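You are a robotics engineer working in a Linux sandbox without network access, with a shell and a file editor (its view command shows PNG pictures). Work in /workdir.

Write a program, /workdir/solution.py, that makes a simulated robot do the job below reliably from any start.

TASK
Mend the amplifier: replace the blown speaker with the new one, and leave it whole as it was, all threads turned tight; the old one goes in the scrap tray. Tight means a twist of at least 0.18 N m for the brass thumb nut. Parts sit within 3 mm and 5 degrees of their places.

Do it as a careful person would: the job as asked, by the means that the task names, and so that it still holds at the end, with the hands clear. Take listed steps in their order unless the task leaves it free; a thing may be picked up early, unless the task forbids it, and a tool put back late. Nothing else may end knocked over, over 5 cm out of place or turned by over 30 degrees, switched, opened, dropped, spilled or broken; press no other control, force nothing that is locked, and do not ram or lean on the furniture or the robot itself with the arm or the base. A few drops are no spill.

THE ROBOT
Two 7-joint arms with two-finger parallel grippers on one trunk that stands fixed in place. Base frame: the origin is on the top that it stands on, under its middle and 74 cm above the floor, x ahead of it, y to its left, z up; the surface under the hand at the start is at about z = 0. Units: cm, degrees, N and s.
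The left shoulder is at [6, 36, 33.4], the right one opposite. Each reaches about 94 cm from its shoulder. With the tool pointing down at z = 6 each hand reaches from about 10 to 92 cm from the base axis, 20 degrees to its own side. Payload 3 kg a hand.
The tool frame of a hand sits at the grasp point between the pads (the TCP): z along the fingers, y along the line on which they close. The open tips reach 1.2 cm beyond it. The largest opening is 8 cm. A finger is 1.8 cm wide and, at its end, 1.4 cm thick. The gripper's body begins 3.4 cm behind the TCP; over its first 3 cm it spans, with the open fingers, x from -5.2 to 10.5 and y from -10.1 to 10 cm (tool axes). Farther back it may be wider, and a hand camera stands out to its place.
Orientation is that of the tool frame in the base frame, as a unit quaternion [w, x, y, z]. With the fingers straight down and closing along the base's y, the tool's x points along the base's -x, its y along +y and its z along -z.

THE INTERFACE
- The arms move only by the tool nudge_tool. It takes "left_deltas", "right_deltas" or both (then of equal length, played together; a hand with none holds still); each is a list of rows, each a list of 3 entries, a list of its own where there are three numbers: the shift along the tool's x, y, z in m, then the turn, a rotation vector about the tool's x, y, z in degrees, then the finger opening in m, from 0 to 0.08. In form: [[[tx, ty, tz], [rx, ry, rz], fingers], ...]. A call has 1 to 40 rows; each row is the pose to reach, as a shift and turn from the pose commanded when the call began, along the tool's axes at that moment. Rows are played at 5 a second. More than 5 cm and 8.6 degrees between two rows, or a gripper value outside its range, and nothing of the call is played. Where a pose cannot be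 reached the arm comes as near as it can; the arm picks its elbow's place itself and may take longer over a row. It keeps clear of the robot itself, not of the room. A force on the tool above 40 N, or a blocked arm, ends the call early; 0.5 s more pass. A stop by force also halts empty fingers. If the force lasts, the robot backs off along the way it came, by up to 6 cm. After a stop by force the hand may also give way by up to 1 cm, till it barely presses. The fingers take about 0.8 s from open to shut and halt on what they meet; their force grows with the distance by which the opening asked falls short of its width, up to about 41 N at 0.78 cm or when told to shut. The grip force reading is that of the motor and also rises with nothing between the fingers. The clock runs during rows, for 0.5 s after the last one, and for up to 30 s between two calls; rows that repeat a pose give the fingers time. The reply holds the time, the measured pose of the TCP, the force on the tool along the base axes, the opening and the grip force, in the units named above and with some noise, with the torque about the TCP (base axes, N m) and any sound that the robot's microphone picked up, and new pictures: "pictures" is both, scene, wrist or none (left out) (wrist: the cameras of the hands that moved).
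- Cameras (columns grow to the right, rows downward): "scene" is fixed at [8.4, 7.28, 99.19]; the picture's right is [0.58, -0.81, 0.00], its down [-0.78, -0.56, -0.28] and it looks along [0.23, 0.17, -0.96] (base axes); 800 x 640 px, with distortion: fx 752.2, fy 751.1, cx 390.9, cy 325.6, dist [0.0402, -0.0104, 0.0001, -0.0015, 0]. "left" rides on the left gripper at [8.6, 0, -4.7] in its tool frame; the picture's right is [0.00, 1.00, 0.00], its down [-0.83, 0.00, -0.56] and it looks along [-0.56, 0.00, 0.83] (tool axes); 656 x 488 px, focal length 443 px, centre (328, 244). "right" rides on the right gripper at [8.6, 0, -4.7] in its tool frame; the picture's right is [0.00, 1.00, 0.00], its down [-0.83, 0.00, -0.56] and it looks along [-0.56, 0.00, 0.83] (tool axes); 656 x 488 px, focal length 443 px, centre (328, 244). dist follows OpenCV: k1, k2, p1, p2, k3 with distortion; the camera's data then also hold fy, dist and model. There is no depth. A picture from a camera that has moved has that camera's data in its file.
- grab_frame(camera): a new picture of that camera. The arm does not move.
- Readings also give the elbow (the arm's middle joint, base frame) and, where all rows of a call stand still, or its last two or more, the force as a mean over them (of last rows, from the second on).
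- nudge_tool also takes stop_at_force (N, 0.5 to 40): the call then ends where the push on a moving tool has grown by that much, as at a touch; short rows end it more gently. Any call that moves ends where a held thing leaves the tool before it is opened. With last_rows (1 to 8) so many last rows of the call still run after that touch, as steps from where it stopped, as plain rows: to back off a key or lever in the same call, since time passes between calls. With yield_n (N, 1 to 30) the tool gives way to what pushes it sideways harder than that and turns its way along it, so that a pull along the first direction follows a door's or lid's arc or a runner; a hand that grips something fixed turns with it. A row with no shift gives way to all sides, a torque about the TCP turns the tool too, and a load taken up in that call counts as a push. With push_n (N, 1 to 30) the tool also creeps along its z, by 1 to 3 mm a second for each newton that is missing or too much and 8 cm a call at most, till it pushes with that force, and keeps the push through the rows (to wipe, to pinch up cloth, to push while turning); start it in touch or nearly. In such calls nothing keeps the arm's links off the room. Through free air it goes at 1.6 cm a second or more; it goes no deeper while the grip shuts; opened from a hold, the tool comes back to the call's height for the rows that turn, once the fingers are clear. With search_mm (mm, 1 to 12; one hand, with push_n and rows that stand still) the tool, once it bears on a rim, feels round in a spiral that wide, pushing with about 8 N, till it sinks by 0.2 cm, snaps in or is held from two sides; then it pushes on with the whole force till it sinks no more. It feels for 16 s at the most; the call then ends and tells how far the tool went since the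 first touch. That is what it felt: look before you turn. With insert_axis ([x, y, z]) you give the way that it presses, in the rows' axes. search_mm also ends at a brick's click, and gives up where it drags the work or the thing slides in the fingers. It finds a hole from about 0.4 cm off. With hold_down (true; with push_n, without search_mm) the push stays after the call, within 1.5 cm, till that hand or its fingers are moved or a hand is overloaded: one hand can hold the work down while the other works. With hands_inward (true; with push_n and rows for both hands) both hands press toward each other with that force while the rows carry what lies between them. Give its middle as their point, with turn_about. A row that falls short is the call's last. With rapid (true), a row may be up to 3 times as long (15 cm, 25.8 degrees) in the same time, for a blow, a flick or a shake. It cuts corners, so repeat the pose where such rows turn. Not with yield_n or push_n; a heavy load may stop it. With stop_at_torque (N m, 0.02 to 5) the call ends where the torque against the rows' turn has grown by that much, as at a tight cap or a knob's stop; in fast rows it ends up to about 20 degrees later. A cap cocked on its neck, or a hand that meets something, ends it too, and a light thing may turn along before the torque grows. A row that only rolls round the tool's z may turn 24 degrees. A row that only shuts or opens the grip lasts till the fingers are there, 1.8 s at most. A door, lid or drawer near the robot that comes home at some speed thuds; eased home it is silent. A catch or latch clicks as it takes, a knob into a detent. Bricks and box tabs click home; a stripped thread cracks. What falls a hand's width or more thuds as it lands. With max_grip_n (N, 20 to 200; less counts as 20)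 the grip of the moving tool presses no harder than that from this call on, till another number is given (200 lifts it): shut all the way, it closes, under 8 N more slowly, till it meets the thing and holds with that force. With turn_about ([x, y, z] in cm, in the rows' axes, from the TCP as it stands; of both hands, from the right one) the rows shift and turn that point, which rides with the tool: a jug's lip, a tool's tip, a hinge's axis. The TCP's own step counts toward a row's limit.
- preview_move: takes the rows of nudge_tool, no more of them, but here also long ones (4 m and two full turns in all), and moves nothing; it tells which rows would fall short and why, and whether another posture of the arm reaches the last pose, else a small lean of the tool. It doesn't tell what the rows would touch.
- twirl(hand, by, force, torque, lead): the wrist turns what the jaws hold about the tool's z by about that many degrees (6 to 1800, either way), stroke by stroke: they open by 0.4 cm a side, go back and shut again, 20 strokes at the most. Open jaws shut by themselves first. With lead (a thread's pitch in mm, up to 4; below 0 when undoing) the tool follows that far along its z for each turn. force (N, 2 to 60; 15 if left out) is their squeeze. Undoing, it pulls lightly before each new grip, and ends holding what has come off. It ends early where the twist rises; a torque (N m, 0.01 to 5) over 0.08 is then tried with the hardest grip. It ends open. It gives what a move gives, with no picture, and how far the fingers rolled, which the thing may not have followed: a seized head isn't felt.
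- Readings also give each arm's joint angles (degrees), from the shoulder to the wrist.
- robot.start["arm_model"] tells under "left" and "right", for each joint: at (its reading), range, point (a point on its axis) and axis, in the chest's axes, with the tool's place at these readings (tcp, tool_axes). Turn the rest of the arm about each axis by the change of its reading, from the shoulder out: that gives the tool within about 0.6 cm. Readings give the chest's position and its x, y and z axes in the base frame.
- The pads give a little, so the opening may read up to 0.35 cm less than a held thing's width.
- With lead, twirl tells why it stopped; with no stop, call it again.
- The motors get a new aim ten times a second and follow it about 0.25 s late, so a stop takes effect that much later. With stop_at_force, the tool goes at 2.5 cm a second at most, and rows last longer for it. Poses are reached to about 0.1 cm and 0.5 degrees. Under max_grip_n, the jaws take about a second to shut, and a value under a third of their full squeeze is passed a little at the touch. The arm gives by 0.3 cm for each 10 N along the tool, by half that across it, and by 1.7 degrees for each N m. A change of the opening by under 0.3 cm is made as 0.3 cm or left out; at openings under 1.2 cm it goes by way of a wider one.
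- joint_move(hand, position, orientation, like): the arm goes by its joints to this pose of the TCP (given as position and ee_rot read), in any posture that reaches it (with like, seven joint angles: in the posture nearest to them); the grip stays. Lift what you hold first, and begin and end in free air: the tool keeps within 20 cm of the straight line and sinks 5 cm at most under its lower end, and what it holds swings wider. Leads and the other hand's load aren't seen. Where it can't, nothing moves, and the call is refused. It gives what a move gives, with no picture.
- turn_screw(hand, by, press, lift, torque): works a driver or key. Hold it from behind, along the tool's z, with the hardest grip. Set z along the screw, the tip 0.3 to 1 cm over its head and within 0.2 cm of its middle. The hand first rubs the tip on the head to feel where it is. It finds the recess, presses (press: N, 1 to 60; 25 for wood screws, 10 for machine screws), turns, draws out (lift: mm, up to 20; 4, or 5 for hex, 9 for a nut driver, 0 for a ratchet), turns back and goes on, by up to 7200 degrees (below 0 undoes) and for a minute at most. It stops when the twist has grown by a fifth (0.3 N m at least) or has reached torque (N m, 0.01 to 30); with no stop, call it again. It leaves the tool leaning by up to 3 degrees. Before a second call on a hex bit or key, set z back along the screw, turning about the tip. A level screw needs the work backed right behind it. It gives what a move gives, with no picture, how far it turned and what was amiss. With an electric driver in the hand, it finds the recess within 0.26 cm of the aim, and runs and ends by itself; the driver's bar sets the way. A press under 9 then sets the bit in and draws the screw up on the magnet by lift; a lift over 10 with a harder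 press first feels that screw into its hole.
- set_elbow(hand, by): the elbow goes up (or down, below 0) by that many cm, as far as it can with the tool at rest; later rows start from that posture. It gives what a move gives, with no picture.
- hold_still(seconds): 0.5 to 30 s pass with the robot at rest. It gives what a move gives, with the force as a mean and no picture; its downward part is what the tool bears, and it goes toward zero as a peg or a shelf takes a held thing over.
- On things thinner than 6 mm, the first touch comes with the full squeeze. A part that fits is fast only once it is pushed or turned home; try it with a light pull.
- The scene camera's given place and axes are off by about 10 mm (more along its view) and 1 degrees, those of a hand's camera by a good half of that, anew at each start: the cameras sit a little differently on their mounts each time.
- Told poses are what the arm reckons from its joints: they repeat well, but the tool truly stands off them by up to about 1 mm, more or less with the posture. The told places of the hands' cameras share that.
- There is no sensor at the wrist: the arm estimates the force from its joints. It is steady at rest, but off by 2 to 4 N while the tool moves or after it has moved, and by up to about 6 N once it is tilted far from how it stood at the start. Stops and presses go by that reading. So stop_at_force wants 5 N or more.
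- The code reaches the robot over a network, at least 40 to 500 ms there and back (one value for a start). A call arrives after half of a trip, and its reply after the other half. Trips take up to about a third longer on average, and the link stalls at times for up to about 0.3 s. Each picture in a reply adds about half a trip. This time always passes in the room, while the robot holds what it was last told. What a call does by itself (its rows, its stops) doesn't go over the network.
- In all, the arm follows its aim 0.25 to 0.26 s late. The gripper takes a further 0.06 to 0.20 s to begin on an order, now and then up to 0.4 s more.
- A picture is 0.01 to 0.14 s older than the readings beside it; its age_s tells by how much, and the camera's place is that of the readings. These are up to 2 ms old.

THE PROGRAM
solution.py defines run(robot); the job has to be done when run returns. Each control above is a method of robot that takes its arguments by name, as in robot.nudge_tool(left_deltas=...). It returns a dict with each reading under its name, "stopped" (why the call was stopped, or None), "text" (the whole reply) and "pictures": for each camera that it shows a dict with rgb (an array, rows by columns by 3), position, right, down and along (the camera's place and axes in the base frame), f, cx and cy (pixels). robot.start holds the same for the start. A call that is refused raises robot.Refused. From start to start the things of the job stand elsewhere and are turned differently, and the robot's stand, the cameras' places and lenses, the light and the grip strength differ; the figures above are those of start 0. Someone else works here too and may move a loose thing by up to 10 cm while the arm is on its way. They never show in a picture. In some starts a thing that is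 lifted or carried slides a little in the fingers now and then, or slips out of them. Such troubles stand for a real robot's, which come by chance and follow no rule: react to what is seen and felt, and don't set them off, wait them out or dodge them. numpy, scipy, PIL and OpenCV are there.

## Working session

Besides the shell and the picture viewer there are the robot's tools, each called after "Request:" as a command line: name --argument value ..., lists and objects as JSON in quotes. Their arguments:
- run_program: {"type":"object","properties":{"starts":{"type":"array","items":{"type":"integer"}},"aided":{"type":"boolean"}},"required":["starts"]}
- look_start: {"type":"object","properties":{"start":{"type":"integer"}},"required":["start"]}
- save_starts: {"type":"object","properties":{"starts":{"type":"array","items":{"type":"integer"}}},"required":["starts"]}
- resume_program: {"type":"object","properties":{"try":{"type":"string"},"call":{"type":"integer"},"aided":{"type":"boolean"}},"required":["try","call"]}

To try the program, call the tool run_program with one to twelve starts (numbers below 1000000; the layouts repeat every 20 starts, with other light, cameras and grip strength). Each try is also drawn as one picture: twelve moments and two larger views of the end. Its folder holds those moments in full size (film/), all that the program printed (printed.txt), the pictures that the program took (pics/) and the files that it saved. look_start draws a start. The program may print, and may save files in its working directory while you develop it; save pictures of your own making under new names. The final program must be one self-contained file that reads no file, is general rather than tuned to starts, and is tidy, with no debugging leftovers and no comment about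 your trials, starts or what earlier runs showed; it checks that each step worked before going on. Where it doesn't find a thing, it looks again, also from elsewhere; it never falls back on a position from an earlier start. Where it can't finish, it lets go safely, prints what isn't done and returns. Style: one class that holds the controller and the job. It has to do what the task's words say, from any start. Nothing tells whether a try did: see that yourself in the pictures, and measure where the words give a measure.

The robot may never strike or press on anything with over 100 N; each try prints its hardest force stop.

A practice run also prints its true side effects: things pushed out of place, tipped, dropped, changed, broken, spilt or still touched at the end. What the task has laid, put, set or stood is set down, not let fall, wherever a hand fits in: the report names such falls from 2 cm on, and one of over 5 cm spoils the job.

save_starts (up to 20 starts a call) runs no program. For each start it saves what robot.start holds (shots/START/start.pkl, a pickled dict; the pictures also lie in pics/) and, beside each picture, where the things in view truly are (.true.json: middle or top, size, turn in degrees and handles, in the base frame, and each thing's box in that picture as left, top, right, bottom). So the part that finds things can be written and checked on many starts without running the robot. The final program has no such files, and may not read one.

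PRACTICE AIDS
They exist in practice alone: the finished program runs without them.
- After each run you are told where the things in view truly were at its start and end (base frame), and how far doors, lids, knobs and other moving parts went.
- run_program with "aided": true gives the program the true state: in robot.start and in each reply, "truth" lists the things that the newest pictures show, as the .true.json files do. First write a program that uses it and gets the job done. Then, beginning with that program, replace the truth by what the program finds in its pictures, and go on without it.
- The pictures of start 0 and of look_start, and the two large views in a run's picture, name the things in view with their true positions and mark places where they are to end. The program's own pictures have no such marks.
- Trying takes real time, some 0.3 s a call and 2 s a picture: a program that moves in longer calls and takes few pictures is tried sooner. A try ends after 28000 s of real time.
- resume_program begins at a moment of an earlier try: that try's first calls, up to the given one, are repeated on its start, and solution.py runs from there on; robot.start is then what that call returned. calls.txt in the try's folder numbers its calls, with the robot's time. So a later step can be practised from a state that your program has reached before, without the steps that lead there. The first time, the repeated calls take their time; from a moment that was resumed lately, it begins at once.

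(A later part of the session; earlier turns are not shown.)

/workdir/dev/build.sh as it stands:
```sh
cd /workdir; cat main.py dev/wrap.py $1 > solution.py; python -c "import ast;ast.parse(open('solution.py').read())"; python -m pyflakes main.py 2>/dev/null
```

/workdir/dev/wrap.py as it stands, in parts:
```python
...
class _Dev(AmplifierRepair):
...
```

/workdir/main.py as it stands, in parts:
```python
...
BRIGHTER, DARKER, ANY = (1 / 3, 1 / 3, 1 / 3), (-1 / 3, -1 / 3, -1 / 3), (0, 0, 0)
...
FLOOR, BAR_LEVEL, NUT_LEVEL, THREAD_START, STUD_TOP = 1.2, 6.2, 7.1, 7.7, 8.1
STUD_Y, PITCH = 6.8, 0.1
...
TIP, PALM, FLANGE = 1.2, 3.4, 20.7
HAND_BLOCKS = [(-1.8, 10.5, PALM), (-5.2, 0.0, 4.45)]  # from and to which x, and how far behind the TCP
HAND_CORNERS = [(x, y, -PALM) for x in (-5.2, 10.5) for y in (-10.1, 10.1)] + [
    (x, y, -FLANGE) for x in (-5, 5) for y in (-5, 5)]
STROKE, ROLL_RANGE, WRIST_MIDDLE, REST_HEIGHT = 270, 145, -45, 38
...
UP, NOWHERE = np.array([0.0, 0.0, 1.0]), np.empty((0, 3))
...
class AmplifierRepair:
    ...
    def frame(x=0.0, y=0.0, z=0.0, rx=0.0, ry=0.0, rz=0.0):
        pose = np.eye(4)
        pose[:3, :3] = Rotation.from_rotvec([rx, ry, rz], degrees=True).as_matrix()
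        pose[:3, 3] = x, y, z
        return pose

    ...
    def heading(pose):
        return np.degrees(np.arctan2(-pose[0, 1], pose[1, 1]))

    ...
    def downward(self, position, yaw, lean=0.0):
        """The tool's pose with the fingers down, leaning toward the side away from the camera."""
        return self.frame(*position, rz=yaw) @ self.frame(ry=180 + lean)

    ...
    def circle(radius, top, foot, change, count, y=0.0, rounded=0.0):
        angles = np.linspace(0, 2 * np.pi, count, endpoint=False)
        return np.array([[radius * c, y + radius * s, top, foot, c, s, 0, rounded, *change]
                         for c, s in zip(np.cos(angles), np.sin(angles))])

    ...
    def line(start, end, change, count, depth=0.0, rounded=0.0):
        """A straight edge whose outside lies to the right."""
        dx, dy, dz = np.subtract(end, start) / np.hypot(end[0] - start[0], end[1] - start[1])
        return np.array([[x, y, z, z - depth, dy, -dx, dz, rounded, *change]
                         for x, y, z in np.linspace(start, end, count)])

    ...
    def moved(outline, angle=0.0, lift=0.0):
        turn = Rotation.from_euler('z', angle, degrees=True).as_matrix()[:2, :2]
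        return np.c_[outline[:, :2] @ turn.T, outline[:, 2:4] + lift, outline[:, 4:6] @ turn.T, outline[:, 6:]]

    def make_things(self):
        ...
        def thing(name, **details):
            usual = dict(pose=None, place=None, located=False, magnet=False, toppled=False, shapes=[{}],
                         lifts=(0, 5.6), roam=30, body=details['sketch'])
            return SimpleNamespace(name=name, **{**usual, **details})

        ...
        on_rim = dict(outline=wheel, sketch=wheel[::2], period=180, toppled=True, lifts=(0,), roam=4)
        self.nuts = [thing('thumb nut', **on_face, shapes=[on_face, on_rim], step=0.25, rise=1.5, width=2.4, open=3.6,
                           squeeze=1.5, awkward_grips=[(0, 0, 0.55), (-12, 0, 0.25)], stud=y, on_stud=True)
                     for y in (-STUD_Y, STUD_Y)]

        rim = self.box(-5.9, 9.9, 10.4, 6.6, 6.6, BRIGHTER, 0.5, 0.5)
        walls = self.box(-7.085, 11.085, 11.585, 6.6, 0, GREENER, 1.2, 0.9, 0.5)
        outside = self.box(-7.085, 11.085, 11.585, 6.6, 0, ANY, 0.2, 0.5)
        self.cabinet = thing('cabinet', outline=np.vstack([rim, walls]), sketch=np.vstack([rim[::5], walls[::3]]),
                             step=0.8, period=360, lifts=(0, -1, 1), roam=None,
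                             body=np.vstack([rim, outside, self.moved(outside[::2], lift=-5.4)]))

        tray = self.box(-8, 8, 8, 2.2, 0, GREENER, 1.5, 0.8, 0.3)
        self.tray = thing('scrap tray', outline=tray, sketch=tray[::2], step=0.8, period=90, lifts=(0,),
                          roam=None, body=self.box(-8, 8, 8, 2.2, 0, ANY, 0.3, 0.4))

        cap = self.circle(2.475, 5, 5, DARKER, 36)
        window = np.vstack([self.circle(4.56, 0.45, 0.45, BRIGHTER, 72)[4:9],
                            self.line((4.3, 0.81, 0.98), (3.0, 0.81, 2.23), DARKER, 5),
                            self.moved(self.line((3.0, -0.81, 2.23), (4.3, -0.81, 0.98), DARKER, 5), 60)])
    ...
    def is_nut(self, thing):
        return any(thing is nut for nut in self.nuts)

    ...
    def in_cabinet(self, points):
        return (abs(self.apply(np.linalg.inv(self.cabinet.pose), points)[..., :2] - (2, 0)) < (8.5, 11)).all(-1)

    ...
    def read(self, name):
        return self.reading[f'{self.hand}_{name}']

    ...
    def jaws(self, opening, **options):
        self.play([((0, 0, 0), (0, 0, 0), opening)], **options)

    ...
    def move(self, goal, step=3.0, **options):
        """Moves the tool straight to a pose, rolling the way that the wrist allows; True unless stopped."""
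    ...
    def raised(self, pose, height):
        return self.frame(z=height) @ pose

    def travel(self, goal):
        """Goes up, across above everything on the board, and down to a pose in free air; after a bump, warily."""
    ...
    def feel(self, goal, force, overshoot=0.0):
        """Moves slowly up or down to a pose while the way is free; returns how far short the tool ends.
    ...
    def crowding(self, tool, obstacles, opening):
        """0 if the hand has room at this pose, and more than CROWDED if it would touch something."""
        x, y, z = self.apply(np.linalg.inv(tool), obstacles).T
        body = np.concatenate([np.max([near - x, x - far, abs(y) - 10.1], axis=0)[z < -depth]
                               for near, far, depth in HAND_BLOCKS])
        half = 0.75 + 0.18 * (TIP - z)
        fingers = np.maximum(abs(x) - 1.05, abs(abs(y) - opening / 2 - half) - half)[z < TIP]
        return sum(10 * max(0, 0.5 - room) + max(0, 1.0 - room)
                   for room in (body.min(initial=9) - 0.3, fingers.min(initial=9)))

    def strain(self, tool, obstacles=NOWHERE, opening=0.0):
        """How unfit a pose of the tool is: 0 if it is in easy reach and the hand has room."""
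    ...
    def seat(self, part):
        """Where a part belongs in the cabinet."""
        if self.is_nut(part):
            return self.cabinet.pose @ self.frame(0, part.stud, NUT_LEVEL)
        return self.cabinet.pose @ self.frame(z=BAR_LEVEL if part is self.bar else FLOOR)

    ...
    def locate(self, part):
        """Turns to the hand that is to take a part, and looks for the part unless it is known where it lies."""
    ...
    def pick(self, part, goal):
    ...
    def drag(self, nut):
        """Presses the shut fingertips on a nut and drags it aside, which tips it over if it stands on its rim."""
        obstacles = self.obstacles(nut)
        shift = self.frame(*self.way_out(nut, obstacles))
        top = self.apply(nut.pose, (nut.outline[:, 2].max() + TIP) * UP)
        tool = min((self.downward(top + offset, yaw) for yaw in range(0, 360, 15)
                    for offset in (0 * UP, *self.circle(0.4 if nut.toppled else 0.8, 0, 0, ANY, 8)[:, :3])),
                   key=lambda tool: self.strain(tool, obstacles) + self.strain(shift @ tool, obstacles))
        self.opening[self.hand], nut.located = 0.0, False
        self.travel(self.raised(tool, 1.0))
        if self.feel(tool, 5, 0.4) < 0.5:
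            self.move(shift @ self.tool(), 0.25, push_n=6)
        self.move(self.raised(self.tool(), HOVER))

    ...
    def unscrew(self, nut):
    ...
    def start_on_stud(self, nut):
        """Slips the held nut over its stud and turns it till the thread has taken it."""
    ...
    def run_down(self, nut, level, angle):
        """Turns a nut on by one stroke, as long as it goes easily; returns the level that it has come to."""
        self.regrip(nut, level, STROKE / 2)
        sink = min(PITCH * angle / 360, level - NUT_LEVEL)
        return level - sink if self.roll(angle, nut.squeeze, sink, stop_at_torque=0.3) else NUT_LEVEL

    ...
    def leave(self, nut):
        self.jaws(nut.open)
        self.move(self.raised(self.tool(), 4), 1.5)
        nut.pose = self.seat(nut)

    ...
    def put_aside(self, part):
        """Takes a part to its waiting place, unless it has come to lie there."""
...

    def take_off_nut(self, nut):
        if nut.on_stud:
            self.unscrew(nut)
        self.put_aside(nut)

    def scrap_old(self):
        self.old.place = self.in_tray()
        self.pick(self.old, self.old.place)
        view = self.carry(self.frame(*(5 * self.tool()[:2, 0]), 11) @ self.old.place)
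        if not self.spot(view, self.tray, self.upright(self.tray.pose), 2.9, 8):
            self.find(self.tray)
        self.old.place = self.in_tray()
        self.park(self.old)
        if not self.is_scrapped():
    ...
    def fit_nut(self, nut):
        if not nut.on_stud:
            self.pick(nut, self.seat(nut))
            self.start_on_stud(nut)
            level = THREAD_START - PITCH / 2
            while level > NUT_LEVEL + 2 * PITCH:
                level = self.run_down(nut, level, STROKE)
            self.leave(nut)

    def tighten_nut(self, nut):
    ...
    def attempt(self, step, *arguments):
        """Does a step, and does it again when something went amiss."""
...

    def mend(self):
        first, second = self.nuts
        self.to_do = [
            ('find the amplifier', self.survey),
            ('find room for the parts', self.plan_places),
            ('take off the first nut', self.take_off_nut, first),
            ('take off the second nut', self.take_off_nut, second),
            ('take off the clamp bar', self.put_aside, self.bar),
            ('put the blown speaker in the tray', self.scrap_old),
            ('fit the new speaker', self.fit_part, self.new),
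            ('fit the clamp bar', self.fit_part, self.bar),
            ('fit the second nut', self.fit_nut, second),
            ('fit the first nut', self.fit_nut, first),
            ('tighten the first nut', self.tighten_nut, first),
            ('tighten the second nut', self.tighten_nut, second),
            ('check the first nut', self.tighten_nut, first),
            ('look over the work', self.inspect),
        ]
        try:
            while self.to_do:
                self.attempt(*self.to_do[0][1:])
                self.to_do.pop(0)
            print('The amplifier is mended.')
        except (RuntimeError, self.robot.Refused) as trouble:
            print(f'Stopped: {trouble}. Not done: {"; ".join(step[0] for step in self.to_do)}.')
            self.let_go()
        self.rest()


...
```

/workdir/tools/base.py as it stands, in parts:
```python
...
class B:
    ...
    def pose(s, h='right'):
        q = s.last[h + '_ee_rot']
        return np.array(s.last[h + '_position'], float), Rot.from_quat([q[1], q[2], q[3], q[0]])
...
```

View /workdir/out/a.jpg

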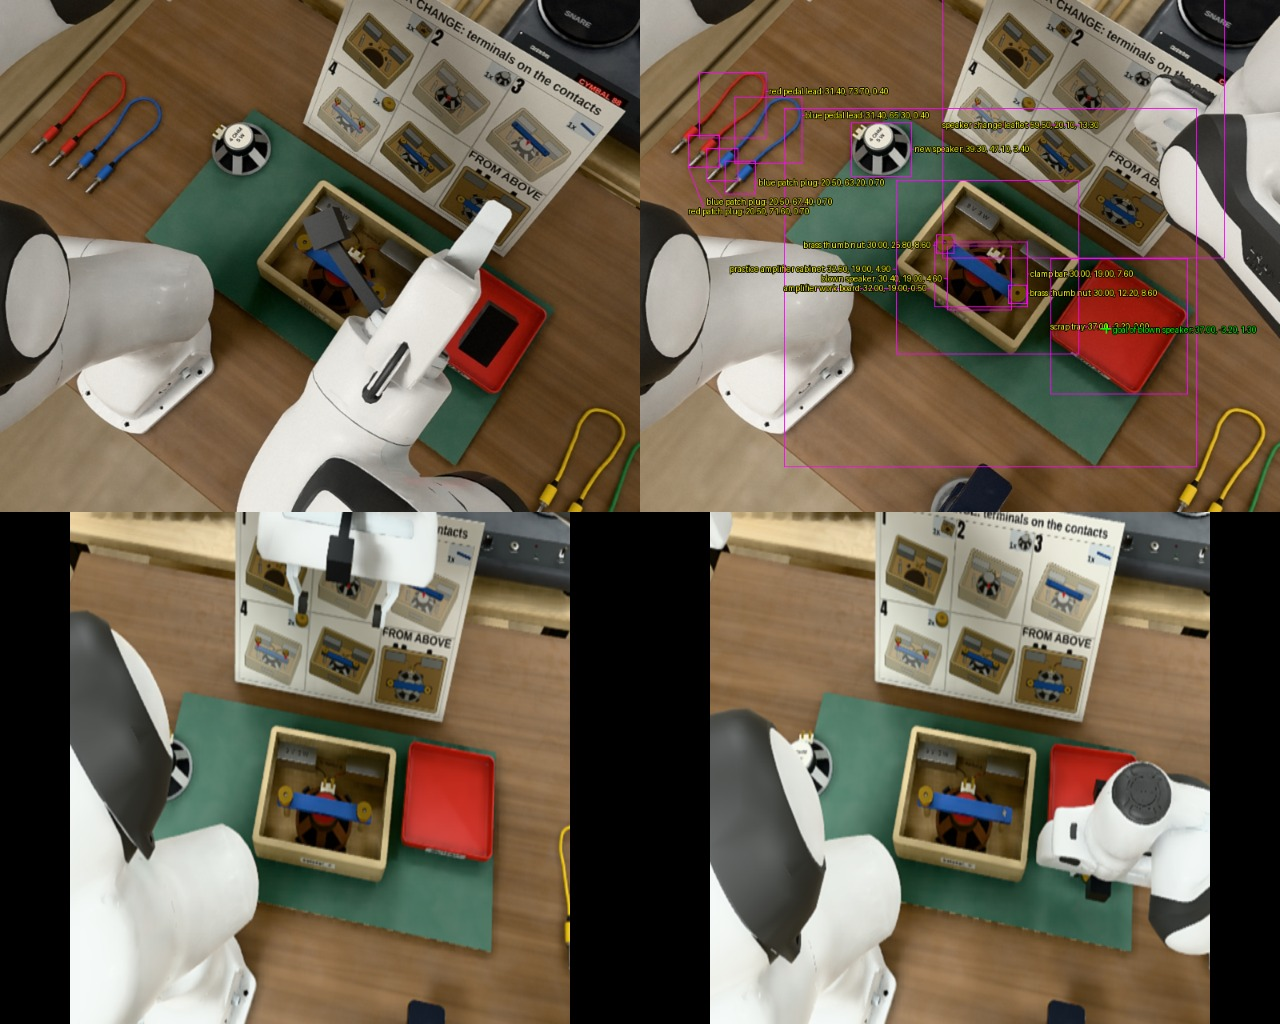

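```bash
cd /workdir && python - <<'EOF'
s=open('main.py').read()
def rep(a,b,n=1):
    global s
    assert s.count(a)==n,(a,s.count(a))
    s=s.replace(a,b)
rep("""HAND_BLOCKS = [(-1.8, 10.5, PALM), (-5.2, 0.0, 4.45)]  # from and to which x, and how far behind the TCP
""","""# Blocks of its body and a box round them all: from and to which x, to which y, and from how far behind the TCP.
HAND_BLOCKS = [(-1.8, 1.8, 10.1, PALM), (-3.0, 3.0, 10.1, 5.5), (-5.2, 8, 1.8, 4.45), (6.5, 10.5, 1.8, PALM)]
HAND_BOX = (-5.2, 10.5, 10.1, 3.0)
""")
rep("""        body = np.concatenate([np.max([near - x, x - far, abs(y) - 10.1], axis=0)[z < -depth]
                               for near, far, depth in HAND_BLOCKS])
        half = 0.75 + 0.18 * (TIP - z)
        fingers = np.maximum(abs(x) - 1.05, abs(abs(y) - opening / 2 - half) - half)[z < TIP]
        return sum(10 * max(0, 0.5 - room) + max(0, 1.0 - room)
                   for room in (body.min(initial=9) - 0.3, fingers.min(initial=9)))
""","""        box, *blocks = (np.max([near - x, x - far, abs(y) - side], axis=0)[z < -depth].min(initial=9)
                        for near, far, side, depth in (HAND_BOX, *HAND_BLOCKS))
        half = 0.75 + 0.15 * (TIP - z)
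        fingers = np.maximum(abs(x) - 1.05, abs(abs(y) - opening / 2 - half) - half)[z < TIP].min(initial=9)
        return sum(10 * max(0, 0.5 - room) + np.clip(1.0 - spare, 0, 1.5)
                   for room, spare in ((min(blocks) - 0.2, box - 0.3), (fingers, fingers)))
""")
rep("""                             body=np.vstack([rim, outside, self.moved(outside[::2], lift=-5.4)]))
""","""                             body=np.vstack([rim, outside, self.moved(outside[::2], lift=-5.4), electronics]))
""")
rep("""        self.cabinet = thing('cabinet',""","""        electronics = self.line((7, -10, 4), (7, 10, 4), ANY, 40)
        self.cabinet = thing('cabinet',""")
rep("""        tool = min((self.downward(top + offset, yaw) for yaw in range(0, 360, 15)
                    for offset in (0 * UP, *self.circle(0.4 if nut.toppled else 0.8, 0, 0, ANY, 8)[:, :3])),
                   key=lambda tool: self.strain(tool, obstacles) + self.strain(shift @ tool, obstacles))
        self.opening[self.hand], nut.located = 0.0, False
        self.travel(self.raised(tool, 1.0))
        if self.feel(tool, 5, 0.4) < 0.5:
            self.move(shift @ self.tool(), 0.25, push_n=6)
""","""        offsets = self.circle(0.5 if nut.toppled else 1.0, 0, 0, ANY, 8)[:, :2] * (1, 1.6)
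        tool = min((self.downward(top, yaw) @ self.frame(*offset) for yaw in range(0, 360, 15)
                    for offset in ((0, 0), *offsets)),
                   key=lambda tool: self.strain(tool, obstacles) + self.strain(shift @ tool, obstacles))
        self.opening[self.hand], nut.located = 0.0, False
        self.travel(self.raised(tool, 1.0))
        push = max(1.0, 4.5 + self.read('contact_force')[2])
        if self.feel(tool, 5, 0.4) < 0.5:
            self.move(shift @ self.tool(), 0.2, push_n=push)
""")
rep("""    def take_off_nut(self, nut):
        if nut.on_stud:
            self.unscrew(nut)
        self.put_aside(nut)
""","""    def is_buried(self, nut):
        \"\"\"Whether a loose nut has fallen into the cabinet or out of sight, so that the bar has to come off first.\"\"\"
        if self.held is nut:
            return False
        try:
            self.locate(nut)
        except RuntimeError:
            return True
        return self.in_cabinet(nut.pose[:3, 3]) and nut.pose[2, 3] < self.level + BAR_LEVEL - 1

    def take_off_nut(self, nut):
        if nut.on_stud:
            self.unscrew(nut)
        if not self.is_buried(nut):
            self.put_aside(nut)

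    def gather_nuts(self):
        for nut in self.nuts:
            self.attempt(self.put_aside, nut)
""")
rep("""        if not nut.on_stud:
            self.pick(nut, self.seat(nut))
            self.start_on_stud(nut)
            level = THREAD_START - PITCH / 2
            while level > NUT_LEVEL + 2 * PITCH:
                level = self.run_down(nut, level, STROKE)
            self.leave(nut)
""","""        if nut.on_stud:
            return
        if self.is_buried(nut):
            self.to_do[1:1] = self.opening_up() + self.closing_up()
            return
        self.pick(nut, self.seat(nut))
        self.start_on_stud(nut)
        level = THREAD_START - PITCH / 2
        while level > NUT_LEVEL + 2 * PITCH:
            level = self.run_down(nut, level, STROKE)
        self.leave(nut)
""")
rep("""    def mend(self):
        first, second = self.nuts
        self.to_do = [
            ('find the amplifier', self.survey),
            ('find room for the parts', self.plan_places),
            ('take off the first nut', self.take_off_nut, first),
            ('take off the second nut', self.take_off_nut, second),
            ('take off the clamp bar', self.put_aside, self.bar),
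            ('put the blown speaker in the tray', self.scrap_old),
            ('fit the new speaker', self.fit_part, self.new),
            ('fit the clamp bar', self.fit_part, self.bar),
            ('fit the second nut', self.fit_nut, second),
            ('fit the first nut', self.fit_nut, first),
""","""    def opening_up(self):
        return [('take off the first nut', self.take_off_nut, self.nuts[0]),
                ('take off the second nut', self.take_off_nut, self.nuts[1]),
                ('take off the clamp bar', self.put_aside, self.bar)]

    def closing_up(self):
        return [('have both nuts at hand', self.gather_nuts),
                ('fit the clamp bar', self.fit_part, self.bar),
                ('fit the second nut', self.fit_nut, self.nuts[1]),
                ('fit the first nut', self.fit_nut, self.nuts[0])]

    def mend(self):
        first, second = self.nuts
        self.to_do = [
            ('find the amplifier', self.survey),
            ('find room for the parts', self.plan_places),
            *self.opening_up(),
            ('put the blown speaker in the tray', self.scrap_old),
            ('clear the cabinet', self.gather_nuts),
            ('fit the new speaker', self.fit_part, self.new),
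            *self.closing_up(),
""")
open('main.py','w').write(s)
EOF
awk 'length>120{print FILENAME": "FNR}' main.py
cat > dev/x_drop2.py <<'EOF'

del _Dev.mend
_park = _Dev.park; _sos = _Dev.start_on_stud
def _fall(s, part, xy):
    s.travel(s.downward((*xy, 12.5), s.heading(s.tool())))
    s.held = None; s.jaws(part.open); part.pose = s.frame(*xy, s.level); part.located = False; s._report = 'brass'; s._done = True
    raise LookupError('dropped on purpose')
def _case(s):
    return {50: (0, (27.5, 10.5)), 39: (0, (27.5, 23)), 44: (0, (29, 10)), 45: (1, (27.5, 14)), 47: (1, (29, 10))}.get(int(round(s._y0)), (1, (32.5, 24)))
_plan = _Dev.plan_places
def _plan_places(s): s._y0 = s.new.pose[1, 3]; _plan(s)
def _p(s, part):
    if s.is_nut(part) and not hasattr(s, '_done') and _case(s)[0] == 0: _fall(s, part, _case(s)[1])
    _park(s, part)
def _s(s, nut):
    if not hasattr(s, '_done') and _case(s)[0] == 1: _fall(s, nut, _case(s)[1])
    _sos(s, nut)
_Dev.park, _Dev.start_on_stud, _Dev.plan_places = _p, _s, _plan_places
EOF
sh dev/build.sh "dev/x_drop.py dev/x_drop2.py"
```

```text
(no output)
```

Request:
run_program --starts '[2,21,3,7,0,6]' --aided true

```text
start 2: the program ran to its end; ended at 523 s after 247 calls; force stops 6, the hardest at 40 N; side effects: none; picture: runs/027_start2/film.png
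truly, at the start (base frame, cm): new speaker middle [33.7, 50.0, 3.4], turned -79.0 degrees; clamp bar middle [30.0, 19.0, 7.6], turned -90.0 degrees; brass thumb nut middle [30.0, 25.8, 8.6], turned -90.0 degrees; brass thumb nut middle [30.0, 12.2, 8.6], turned -90.0 degrees; blown speaker middle [30.4, 19.0, 4.6], turned -90.0 degrees; scrap tray top [37.0, -3.2, 1.3], turned -90.0 degrees; speaker change leaflet middle [60.4, 19.5, 13.3], turned -90.0 degrees; blue pedal lead middle [31.4, 65.3, 0.4]; scrap tray middle [37.0, -3.2, 2.0], turned -90.0 degrees; blue patch plug middle [20.5, 63.2, 0.7], turned -90.0 degrees; red pedal lead middle [31.4, 73.7, 0.4]; practice amplifier cabinet middle [32.6, 19.0, 4.9], turned -90.0 degrees; amplifier work board middle [32.0, 19.0, 0.5], turned -90.0 degrees; drum pad set volume knob middle [81.1, -7.0, 8.4], turned to 0.0 degrees (shut 0.0, open 270.0)
truly, at the end (base frame, cm): new speaker middle [33.7, 50.0, 3.4], turned -79.0 degrees; clamp bar middle [20.1, -1.0, 1.4], turned -90.0 degrees; brass thumb nut middle [24.3, -8.1, 1.5], turned 88.0 degrees; brass thumb nut middle [27.5, 10.4, 2.7], turned -72.0 degrees; blown speaker middle [37.8, -3.2, 3.8], turned -90.0 degrees; scrap tray top [37.0, -3.2, 1.3], turned -90.0 degrees; blue pedal lead middle [31.4, 65.3, 0.4]; yellow pedal lead middle [31.4, -27.3, 0.4]; red pedal lead middle [31.4, 73.7, 0.4]; green pedal lead middle [31.4, -35.7, 0.4]; yellow patch plug middle [20.5, -25.2, 0.7], turned -90.0 degrees; scrap tray middle [37.0, -3.2, 2.0], turned -90.0 degrees
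truly, parts that move: drum pad set volume knob turns from 0 (shut) to 270 (open) degrees: 0 at the start, 0 to 0 on the way, 0 at the end
at call 69 take_off_nut: Dropped on purpose.
   landed [([30.0, 25.8, 8.6], -90.0, 0), ([27.5, 10.5, 2.7], -73.0, 0)]
at call 163 put_aside: The thumb nut lay where the fingers could not take it.
at call 170 put_aside: The thumb nut lay where the fingers could not take it.
at call 177 put_aside: The thumb nut lay where the fingers could not take it.
at call 185 put_aside: The thumb nut lay where the fingers could not take it.
at call 193 put_aside: The thumb nut lay where the fingers could not take it.
at call 200 put_aside: The thumb nut lay where the fingers could not take it.
at call 207 put_aside: The thumb nut lay where the fingers could not take it.
at call 214 put_aside: The thumb nut lay where the fingers could not take it.
at call 221 put_aside: The thumb nut lay where the fingers could not take it.
at call 228 put_aside: The thumb nut lay where the fingers could not take it.
at call 236 put_aside: The thumb nut lay where the fingers could not take it.
at call 244 put_aside: The thumb nut lay where the fingers could not take it.
at call 244 gather_nuts: Stopped: a step failed again and again. Not done: clear the cabinet; fit the new speaker; have both nuts at hand; fit the clamp bar; fit the second nut; fit the first nut; tighten the first nut; tighten the second nut; check the first nut; look over the work.
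cpu 23

start 21: the program ran to its end; ended at 823 s after 360 calls; force stops 0; side effects: none; picture: runs/027_start21/film.png
truly, at the start (base frame, cm): new speaker middle [26.7, 39.3, 3.4], turned 155.0 degrees; clamp bar middle [30.0, 19.0, 7.6], turned -90.0 degrees; brass thumb nut middle [30.0, 25.8, 8.6], turned -90.0 degrees; brass thumb nut middle [30.0, 12.2, 8.6], turned -90.0 degrees; blown speaker middle [30.4, 19.0, 4.6], turned -90.0 degrees; scrap tray top [37.0, -3.2, 1.3], turned -90.0 degrees; speaker change leaflet middle [60.9, 12.7, 13.3], turned -88.0 degrees; drum pad set volume knob middle [81.1, -7.0, 8.4], turned to 0.0 degrees (shut 0.0, open 270.0); drum pad set power switch middle [80.6, -22.0, 9.0], turned to -0.0 degrees (shut 0.0, open 36.0); blue pedal lead middle [31.4, 65.3, 0.4]; drum pad set middle [93.0, -3.0, 4.8], turned -90.0 degrees; snare pad middle [95.0, 12.0, 8.5], slid to -0.0 (shut 0.0, open 0.3); scrap tray middle [37.0, -3.2, 2.0], turned -90.0 degrees; tom pad middle [98.5, -4.5, 8.5], slid to -0.0 (shut 0.0, open 0.3); red pedal lead middle [31.4, 73.7, 0.4]
truly, at the end (base frame, cm): new speaker middle [30.4, 18.9, 4.6], turned -90.0 degrees; clamp bar middle [20.1, -2.1, 1.4], turned -90.0 degrees; brass thumb nut middle [33.8, 24.8, 2.7], turned 2.0 degrees; brass thumb nut middle [26.3, -5.1, 1.5], turned 97.0 degrees; blown speaker middle [37.7, -3.2, 3.8], turned -90.0 degrees; scrap tray top [37.0, -3.2, 1.3], turned -90.0 degrees; yellow pedal lead middle [31.4, -27.3, 0.4]; blue pedal lead middle [31.4, 65.3, 0.4]; green pedal lead middle [31.4, -35.7, 0.4]; yellow patch plug middle [20.5, -25.2, 0.7], turned -90.0 degrees; scrap tray middle [37.0, -3.2, 2.0], turned -90.0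 degrees; yellow patch plug middle [20.5, -29.4, 0.7], turned -90.0 degrees; green patch plug middle [20.5, -33.6, 0.7], turned -90.0 degrees; green patch plug middle [20.5, -37.8, 0.7], turned -90.0 degrees
truly, parts that move: drum pad set volume knob turns from 0 (shut) to 270 (open) degrees: 0 at the start, 0 to 0 on the way, 0 at the end; drum pad set power switch turns from 0 (shut) to 36 (open) degrees: -0 at the start, -0 to -0 on the way, -0 at the end; snare pad slides from 0 (shut) to 3 (open) mm: -0 at the start, -0 to -0 on the way, -0 at the end; tom pad slides from 0 (shut) to 3 (open) mm: -0 at the start, -0 to -0 on the way, -0 at the end
at call 247 fit_nut: Dropped on purpose.
   landed [([31.8, 24.8, 3.3], 37.0, 90), ([26.3, -5.1, 1.5], 97.0, 0)]
at call 269 put_aside: The thumb nut lay where the fingers could not take it.
at call 277 put_aside: The thumb nut lay where the fingers could not take it.
at call 285 put_aside: The thumb nut lay where the fingers could not take it.
at call 293 put_aside: The thumb nut lay where the fingers could not take it.
at call 301 put_aside: The thumb nut lay where the fingers could not take it.
at call 309 put_aside: The thumb nut lay where the fingers could not take it.
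at call 317 put_aside: The thumb nut lay where the fingers could not take it.
at call 325 put_aside: The thumb nut lay where the fingers could not take it.
at call 333 put_aside: The thumb nut lay where the fingers could not take it.
at call 341 put_aside: The thumb nut lay where the fingers could not take it.
at call 349 put_aside: The thumb nut lay where the fingers could not take it.
at call 357 put_aside: The thumb nut lay where the fingers could not take it.
at call 357 gather_nuts: Stopped: a step failed again and again. Not done: have both nuts at hand; fit the clamp bar; fit the second nut; fit the first nut; fit the first nut; tighten the first nut; tighten the second nut; check the first nut; look over the work.
cpu 33

start 3: the program ran to its end; ended at 556 s after 248 calls; force stops 1, the hardest at 40 N; side effects: none; picture: runs/027_start3/film.png
truly, at the start (base frame, cm): new speaker middle [39.3, 43.8, 3.4], turned -96.0 degrees; clamp bar middle [30.0, 19.0, 7.6], turned -90.0 degrees; brass thumb nut middle [30.0, 25.8, 8.6], turned -90.0 degrees; brass thumb nut middle [30.0, 12.2, 8.6], turned -90.0 degrees; blown speaker middle [30.4, 19.0, 4.6], turned -90.0 degrees; scrap tray top [37.0, -3.2, 1.3], turned -90.0 degrees; speaker change leaflet middle [60.9, 18.6, 13.3], turned -89.0 degrees; scrap tray middle [37.0, -3.2, 2.0], turned -90.0 degrees; drum pad set volume knob middle [81.1, -7.0, 8.4], turned to 0.0 degrees (shut 0.0, open 270.0); blue pedal lead middle [31.4, 65.3, 0.4]; practice amplifier cabinet middle [32.7, 19.0, 4.9], turned -90.0 degrees; drum pad set power switch middle [80.6, -22.0, 9.0], turned to -0.0 degrees (shut 0.0, open 36.0); amplifier work board middle [32.0, 19.0, 0.5], turned -90.0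 degrees
truly, at the end (base frame, cm): new speaker middle [39.4, 43.9, 3.4], turned -96.0 degrees; clamp bar middle [20.0, -0.9, 1.4], turned -90.0 degrees; brass thumb nut middle [24.1, -8.0, 1.5], turned -137.0 degrees; brass thumb nut middle [33.1, 14.4, 2.7], turned -14.0 degrees; blown speaker middle [37.5, -3.2, 3.8], turned -90.0 degrees; scrap tray top [37.0, -3.2, 1.3], turned -90.0 degrees; blue pedal lead middle [31.4, 65.3, 0.4]; yellow pedal lead middle [31.4, -27.3, 0.4]; red pedal lead middle [31.4, 73.7, 0.4]; green pedal lead middle [31.4, -35.7, 0.4]; scrap tray middle [37.0, -3.2, 2.0], turned -90.0 degrees
truly, parts that move: drum pad set volume knob turns from 0 (shut) to 270 (open) degrees: 0 at the start, 0 to 0 on the way, 0 at the end; drum pad set power switch turns from 0 (shut) to 36 (open) degrees: -0 at the start, -0 to -0 on the way, -0 at the end
at call 68 take_off_nut: Dropped on purpose.
   landed [([30.0, 25.8, 8.6], -90.0, 0), ([28.3, 9.9, 2.7], -12.0, 180)]
at call 158 put_aside: The thumb nut lay where the fingers could not take it.
at call 166 put_aside: The thumb nut lay where the fingers could not take it.
at call 173 put_aside: The thumb nut lay where the fingers could not take it.
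at call 180 put_aside: The thumb nut lay where the fingers could not take it.
at call 188 put_aside: The thumb nut lay where the fingers could not take it.
at call 196 put_aside: The thumb nut lay where the fingers could not take it.
at call 204 put_aside: The thumb nut lay where the fingers could not take it.
at call 212 put_aside: The thumb nut lay where the fingers could not take it.
at call 221 put_aside: The fingers missed the thumb nut.
at call 229 put_aside: The fingers missed the thumb nut.
at call 237 put_aside: The fingers missed the thumb nut.
at call 245 put_aside: The fingers missed the thumb nut.
at call 245 gather_nuts: Stopped: a step failed again and again. Not done: clear the cabinet; fit the new speaker; have both nuts at hand; fit the clamp bar; fit the second nut; fit the first nut; tighten the first nut; tighten the second nut; check the first nut; look over the work.
cpu 22

start 7: the program ran to its end; ended at 763 s after 364 calls; force stops 0; side effects: none; picture: runs/027_start7/film.png
truly, at the start (base frame, cm): new speaker middle [36.3, 45.4, 3.4], turned 180.0 degrees; clamp bar middle [30.0, 19.0, 7.6], turned -90.0 degrees; brass thumb nut middle [30.0, 25.8, 8.6], turned -90.0 degrees; brass thumb nut middle [30.0, 12.2, 8.6], turned -90.0 degrees; blown speaker middle [30.4, 19.0, 4.6], turned -90.0 degrees; scrap tray top [37.0, -3.2, 1.3], turned -90.0 degrees; speaker change leaflet middle [60.5, 20.7, 13.3], turned -93.0 degrees; drum pad set volume knob middle [81.1, -7.0, 8.4], turned to 0.0 degrees (shut 0.0, open 270.0); scrap tray middle [37.0, -3.2, 2.0], turned -90.0 degrees; drum pad set power switch middle [80.6, -22.0, 9.0], turned to -0.0 degrees (shut 0.0, open 36.0); blue pedal lead middle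 [31.4, 65.3, 0.4]; practice amplifier cabinet middle [32.7, 19.0, 4.9], turned -90.0 degrees; drum pad set middle [93.0, -3.0, 4.8], turned -90.0 degrees; blue patch plug middle [20.5, 63.2, 0.7], turned -90.0 degrees; amplifier work board middle [32.0, 19.0, 0.5], turned -90.0 degrees; tom pad middle [98.5, -4.5, 8.5], slid to -0.0 (shut 0.0, open 0.3)
truly, at the end (base frame, cm): new speaker middle [30.3, 18.8, 4.6], turned -97.0 degrees; clamp bar middle [20.1, -2.0, 1.4], turned -90.0 degrees; brass thumb nut middle [35.4, 24.8, 2.7], turned 108.0 degrees; brass thumb nut middle [26.2, -5.0, 1.5], turned -169.0 degrees; blown speaker middle [37.6, -3.2, 3.8], turned -89.0 degrees; scrap tray top [37.0, -3.2, 1.3], turned -90.0 degrees; yellow pedal lead middle [31.4, -27.3, 0.4]; blue pedal lead middle [31.4, 65.3, 0.4]; green pedal lead middle [31.4, -35.7, 0.4]; yellow patch plug middle [20.5, -25.2, 0.7], turned -90.0 degrees; scrap tray middle [37.0, -3.2, 2.0], turned -90.0 degrees
truly, parts that move: drum pad set volume knob turns from 0 (shut) to 270 (open) degrees: 0 at the start, 0 to 0 on the way, 0 at the end; drum pad set power switch turns from 0 (shut) to 36 (open) degrees: -0 at the start, -0 to -0 on the way, -0 at the end; tom pad slides from 0 (shut) to 3 (open) mm: -0 at the start, -0 to -0 on the way, -0 at the end
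at call 239 fit_nut: The fingers missed the thumb nut.
at call 251 fit_nut: Dropped on purpose.
   landed [([35.4, 27.2, 2.7], 142.0, 0), ([26.2, -5.0, 1.5], -169.0, 0)]
at call 273 put_aside: The thumb nut lay where the fingers could not take it.
at call 281 put_aside: The thumb nut lay where the fingers could not take it.
at call 289 put_aside: The thumb nut lay where the fingers could not take it.
at call 297 put_aside: The thumb nut lay where the fingers could not take it.
at call 305 put_aside: The thumb nut lay where the fingers could not take it.
at call 313 put_aside: The thumb nut lay where the fingers could not take it.
at call 321 put_aside: The thumb nut lay where the fingers could not take it.
at call 329 put_aside: The thumb nut lay where the fingers could not take it.
at call 337 put_aside: The thumb nut lay where the fingers could not take it.
at call 345 put_aside: The thumb nut lay where the fingers could not take it.
at call 353 put_aside: The thumb nut lay where the fingers could not take it.
at call 361 put_aside: The thumb nut lay where the fingers could not take it.
at call 361 gather_nuts: Stopped: a step failed again and again. Not done: have both nuts at hand; fit the clamp bar; fit the second nut; fit the first nut; fit the first nut; tighten the first nut; tighten the second nut; check the first nut; look over the work.
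cpu 32

start 0: the program ran to its end; ended at 823 s after 367 calls; force stops 0; side effects: none; picture: runs/027_start0/film.png
truly, at the start (base frame, cm): new speaker middle [39.3, 47.1, 3.4], turned -1.0 degrees; clamp bar middle [30.0, 19.0, 7.6], turned -90.0 degrees; brass thumb nut middle [30.0, 25.8, 8.6], turned -90.0 degrees; brass thumb nut middle [30.0, 12.2, 8.6], turned -90.0 degrees; blown speaker middle [30.4, 19.0, 4.6], turned -90.0 degrees; scrap tray top [37.0, -3.2, 1.3], turned -90.0 degrees; speaker change leaflet middle [59.5, 20.1, 13.3], turned -90.0 degrees; scrap tray middle [37.0, -3.2, 2.0], turned -90.0 degrees; practice amplifier cabinet middle [32.6, 19.0, 4.9], turned -90.0 degrees; blue pedal lead middle [31.4, 65.3, 0.4]; amplifier work board middle [32.0, 19.0, 0.5], turned -90.0 degrees; red pedal lead middle [31.4, 73.7, 0.4]; blue patch plug middle [20.5, 63.2, 0.7], turned -90.0 degrees; blue patch plug middle [20.5, 67.4, 0.7], turned -90.0 degrees; drum pad set volume knob middle [81.1, -7.0, 8.4], turned to 0.0 degrees (shut 0.0, open 270.0); red patch plug middle [20.5, 71.6, 0.7], turned -90.0 degrees
truly, at the end (base frame, cm): new speaker middle [30.3, 19.0, 4.6], turned -84.0 degrees; clamp bar middle [20.0, -2.0, 1.4], turned -90.0 degrees; brass thumb nut middle [34.8, 13.8, 2.7], turned -115.0 degrees; brass thumb nut middle [25.9, -5.0, 1.5], turned -169.0 degrees; blown speaker middle [37.5, -3.2, 3.8], turned -89.0 degrees; scrap tray top [37.0, -3.2, 1.3], turned -90.0 degrees; yellow pedal lead middle [31.4, -27.3, 0.4]; blue pedal lead middle [31.4, 65.3, 0.4]; green pedal lead middle [31.4, -35.7, 0.4]; red pedal lead middle [31.4, 73.7, 0.4]; blue patch plug middle [20.5, 63.2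, 0.7], turned -90.0 degrees; yellow patch plug middle [20.5, -25.2, 0.7], turned -90.0 degrees; scrap tray middle [37.0, -3.2, 2.0], turned -90.0 degrees; yellow patch plug middle [20.5, -29.4, 0.7], turned -90.0 degrees; blue patch plug middle [20.5, 67.4, 0.7], turned -90.0 degrees; green patch plug middle [20.5, -33.6, 0.7], turned -90.0 degrees
truly, parts that move: drum pad set volume knob turns from 0 (shut) to 270 (open) degrees: 0 at the start, 0 to 0 on the way, 0 at the end
at call 189 fit_part: The new speaker slipped out of the fingers.
at call 204 fit_part: The new speaker slipped out of the fingers.
at call 252 fit_nut: Dropped on purpose.
   landed [([32.3, 10.4, 2.7], -104.0, 0), ([25.9, -5.0, 1.5], -169.0, 0)]
at call 274 put_aside: The thumb nut lay where the fingers could not take it.
at call 282 put_aside: The thumb nut lay where the fingers could not take it.
at call 290 put_aside: The thumb nut lay where the fingers could not take it.
at call 298 put_aside: The thumb nut lay where the fingers could not take it.
at call 306 put_aside: The thumb nut lay where the fingers could not take it.
at call 314 put_aside: The thumb nut lay where the fingers could not take it.
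at call 322 put_aside: The thumb nut lay where the fingers could not take it.
at call 330 put_aside: The thumb nut lay where the fingers could not take it.
at call 338 put_aside: The thumb nut lay where the fingers could not take it.
at call 346 put_aside: The thumb nut lay where the fingers could not take it.
at call 354 put_aside: The thumb nut lay where the fingers could not take it.
at call 362 put_aside: The thumb nut lay where the fingers could not take it.
at call 362 gather_nuts: Stopped: a step failed again and again. Not done: have both nuts at hand; fit the clamp bar; fit the second nut; fit the first nut; fit the first nut; tighten the first nut; tighten the second nut; check the first nut; look over the work.
cpu 39

start 6: the program ran to its end; ended at 754 s after 360 calls; force stops 0; side effects: none; picture: runs/027_start6/film.png
truly, at the start (base frame, cm): new speaker middle [30.8, 42.3, 3.4], turned 146.0 degrees; clamp bar middle [30.0, 19.0, 7.6], turned -90.0 degrees; brass thumb nut middle [30.0, 25.8, 8.6], turned -90.0 degrees; brass thumb nut middle [30.0, 12.2, 8.6], turned -90.0 degrees; blown speaker middle [30.4, 19.0, 4.6], turned -90.0 degrees; scrap tray top [37.0, -3.2, 1.3], turned -90.0 degrees; speaker change leaflet middle [59.3, 18.5, 13.3], turned -89.0 degrees; scrap tray middle [37.0, -3.2, 2.0], turned -90.0 degrees; practice amplifier cabinet middle [32.7, 19.0, 4.9], turned -90.0 degrees; blue pedal lead middle [31.4, 65.3, 0.4]; amplifier work board middle [32.0, 19.0, 0.5], turned -90.0 degrees; drum pad set power switch middle [80.6, -22.0, 9.0], turned to -0.0 degrees (shut 0.0, open 36.0); blue patch plug middle [20.5, 63.2, 0.7], turned -90.0 degrees; red pedal lead middle [31.4, 73.7, 0.4];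 blue patch plug middle [20.5, 67.4, 0.7], turned -90.0 degrees; red patch plug middle [20.5, 71.6, 0.7], turned -90.0 degrees
truly, at the end (base frame, cm): new speaker middle [30.3, 18.8, 4.6], turned -96.0 degrees; clamp bar middle [19.8, -0.8, 1.4], turned -90.0 degrees; brass thumb nut middle [35.2, 23.8, 2.7], turned 86.0 degrees; brass thumb nut middle [25.8, -3.9, 1.5], turned -171.0 degrees; blown speaker middle [37.6, -3.3, 3.8], turned -100.0 degrees; scrap tray top [37.0, -3.2, 1.3], turned -90.0 degrees; yellow pedal lead middle [31.4, -27.3, 0.4]; blue pedal lead middle [31.4, 65.3, 0.4]; green pedal lead middle [31.4, -35.7, 0.4]; red pedal lead middle [31.4, 73.7, 0.4]; yellow patch plug middle [20.5, -25.2, 0.7], turned -90.0 degrees; blue patch plug middle [20.5, 63.2, 0.7], turned -90.0 degrees; scrap tray middle [37.0, -3.2, 2.0], turned -90.0 degrees; yellow patch plug middle [20.5, -29.4, 0.7], turned -90.0 degrees; blue patch plug middle [20.5, 67.4, 0.7], turned -90.0 degrees; red patch plug middle [20.5, 71.6, 0.7], turned -90.0 degrees
truly, parts that move: drum pad set power switch turns from 0 (shut) to 36 (open) degrees: -0 at the start, -0 to -0 on the way, -0 at the end; snare pad slides from 0 (shut) to 3 (open) mm: -0 at the start, -0 to -0 on the way, -0 at the end
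at call 243 fit_nut: Dropped on purpose.
   landed [([32.0, 24.7, 3.4], 99.0, 74), ([25.8, -3.9, 1.5], -171.0, 0)]
at call 269 put_aside: The thumb nut lay where the fingers could not take it.
at call 277 put_aside: The thumb nut lay where the fingers could not take it.
at call 285 put_aside: The thumb nut lay where the fingers could not take it.
at call 293 put_aside: The thumb nut lay where the fingers could not take it.
at call 301 put_aside: The thumb nut lay where the fingers could not take it.
at call 309 put_aside: The thumb nut lay where the fingers could not take it.
at call 317 put_aside: The thumb nut lay where the fingers could not take it.
at call 325 put_aside: The thumb nut lay where the fingers could not take it.
at call 333 put_aside: The thumb nut lay where the fingers could not take it.
at call 341 put_aside: The thumb nut lay where the fingers could not take it.
at call 349 put_aside: The thumb nut lay where the fingers could not take it.
at call 357 put_aside: The thumb nut lay where the fingers could not take it.
at call 357 gather_nuts: Stopped: a step failed again and again. Not done: have both nuts at hand; fit the clamp bar; fit the second nut; fit the first nut; fit the first nut; tighten the first nut; tighten the second nut; check the first nut; look over the work.
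cpu 40
```

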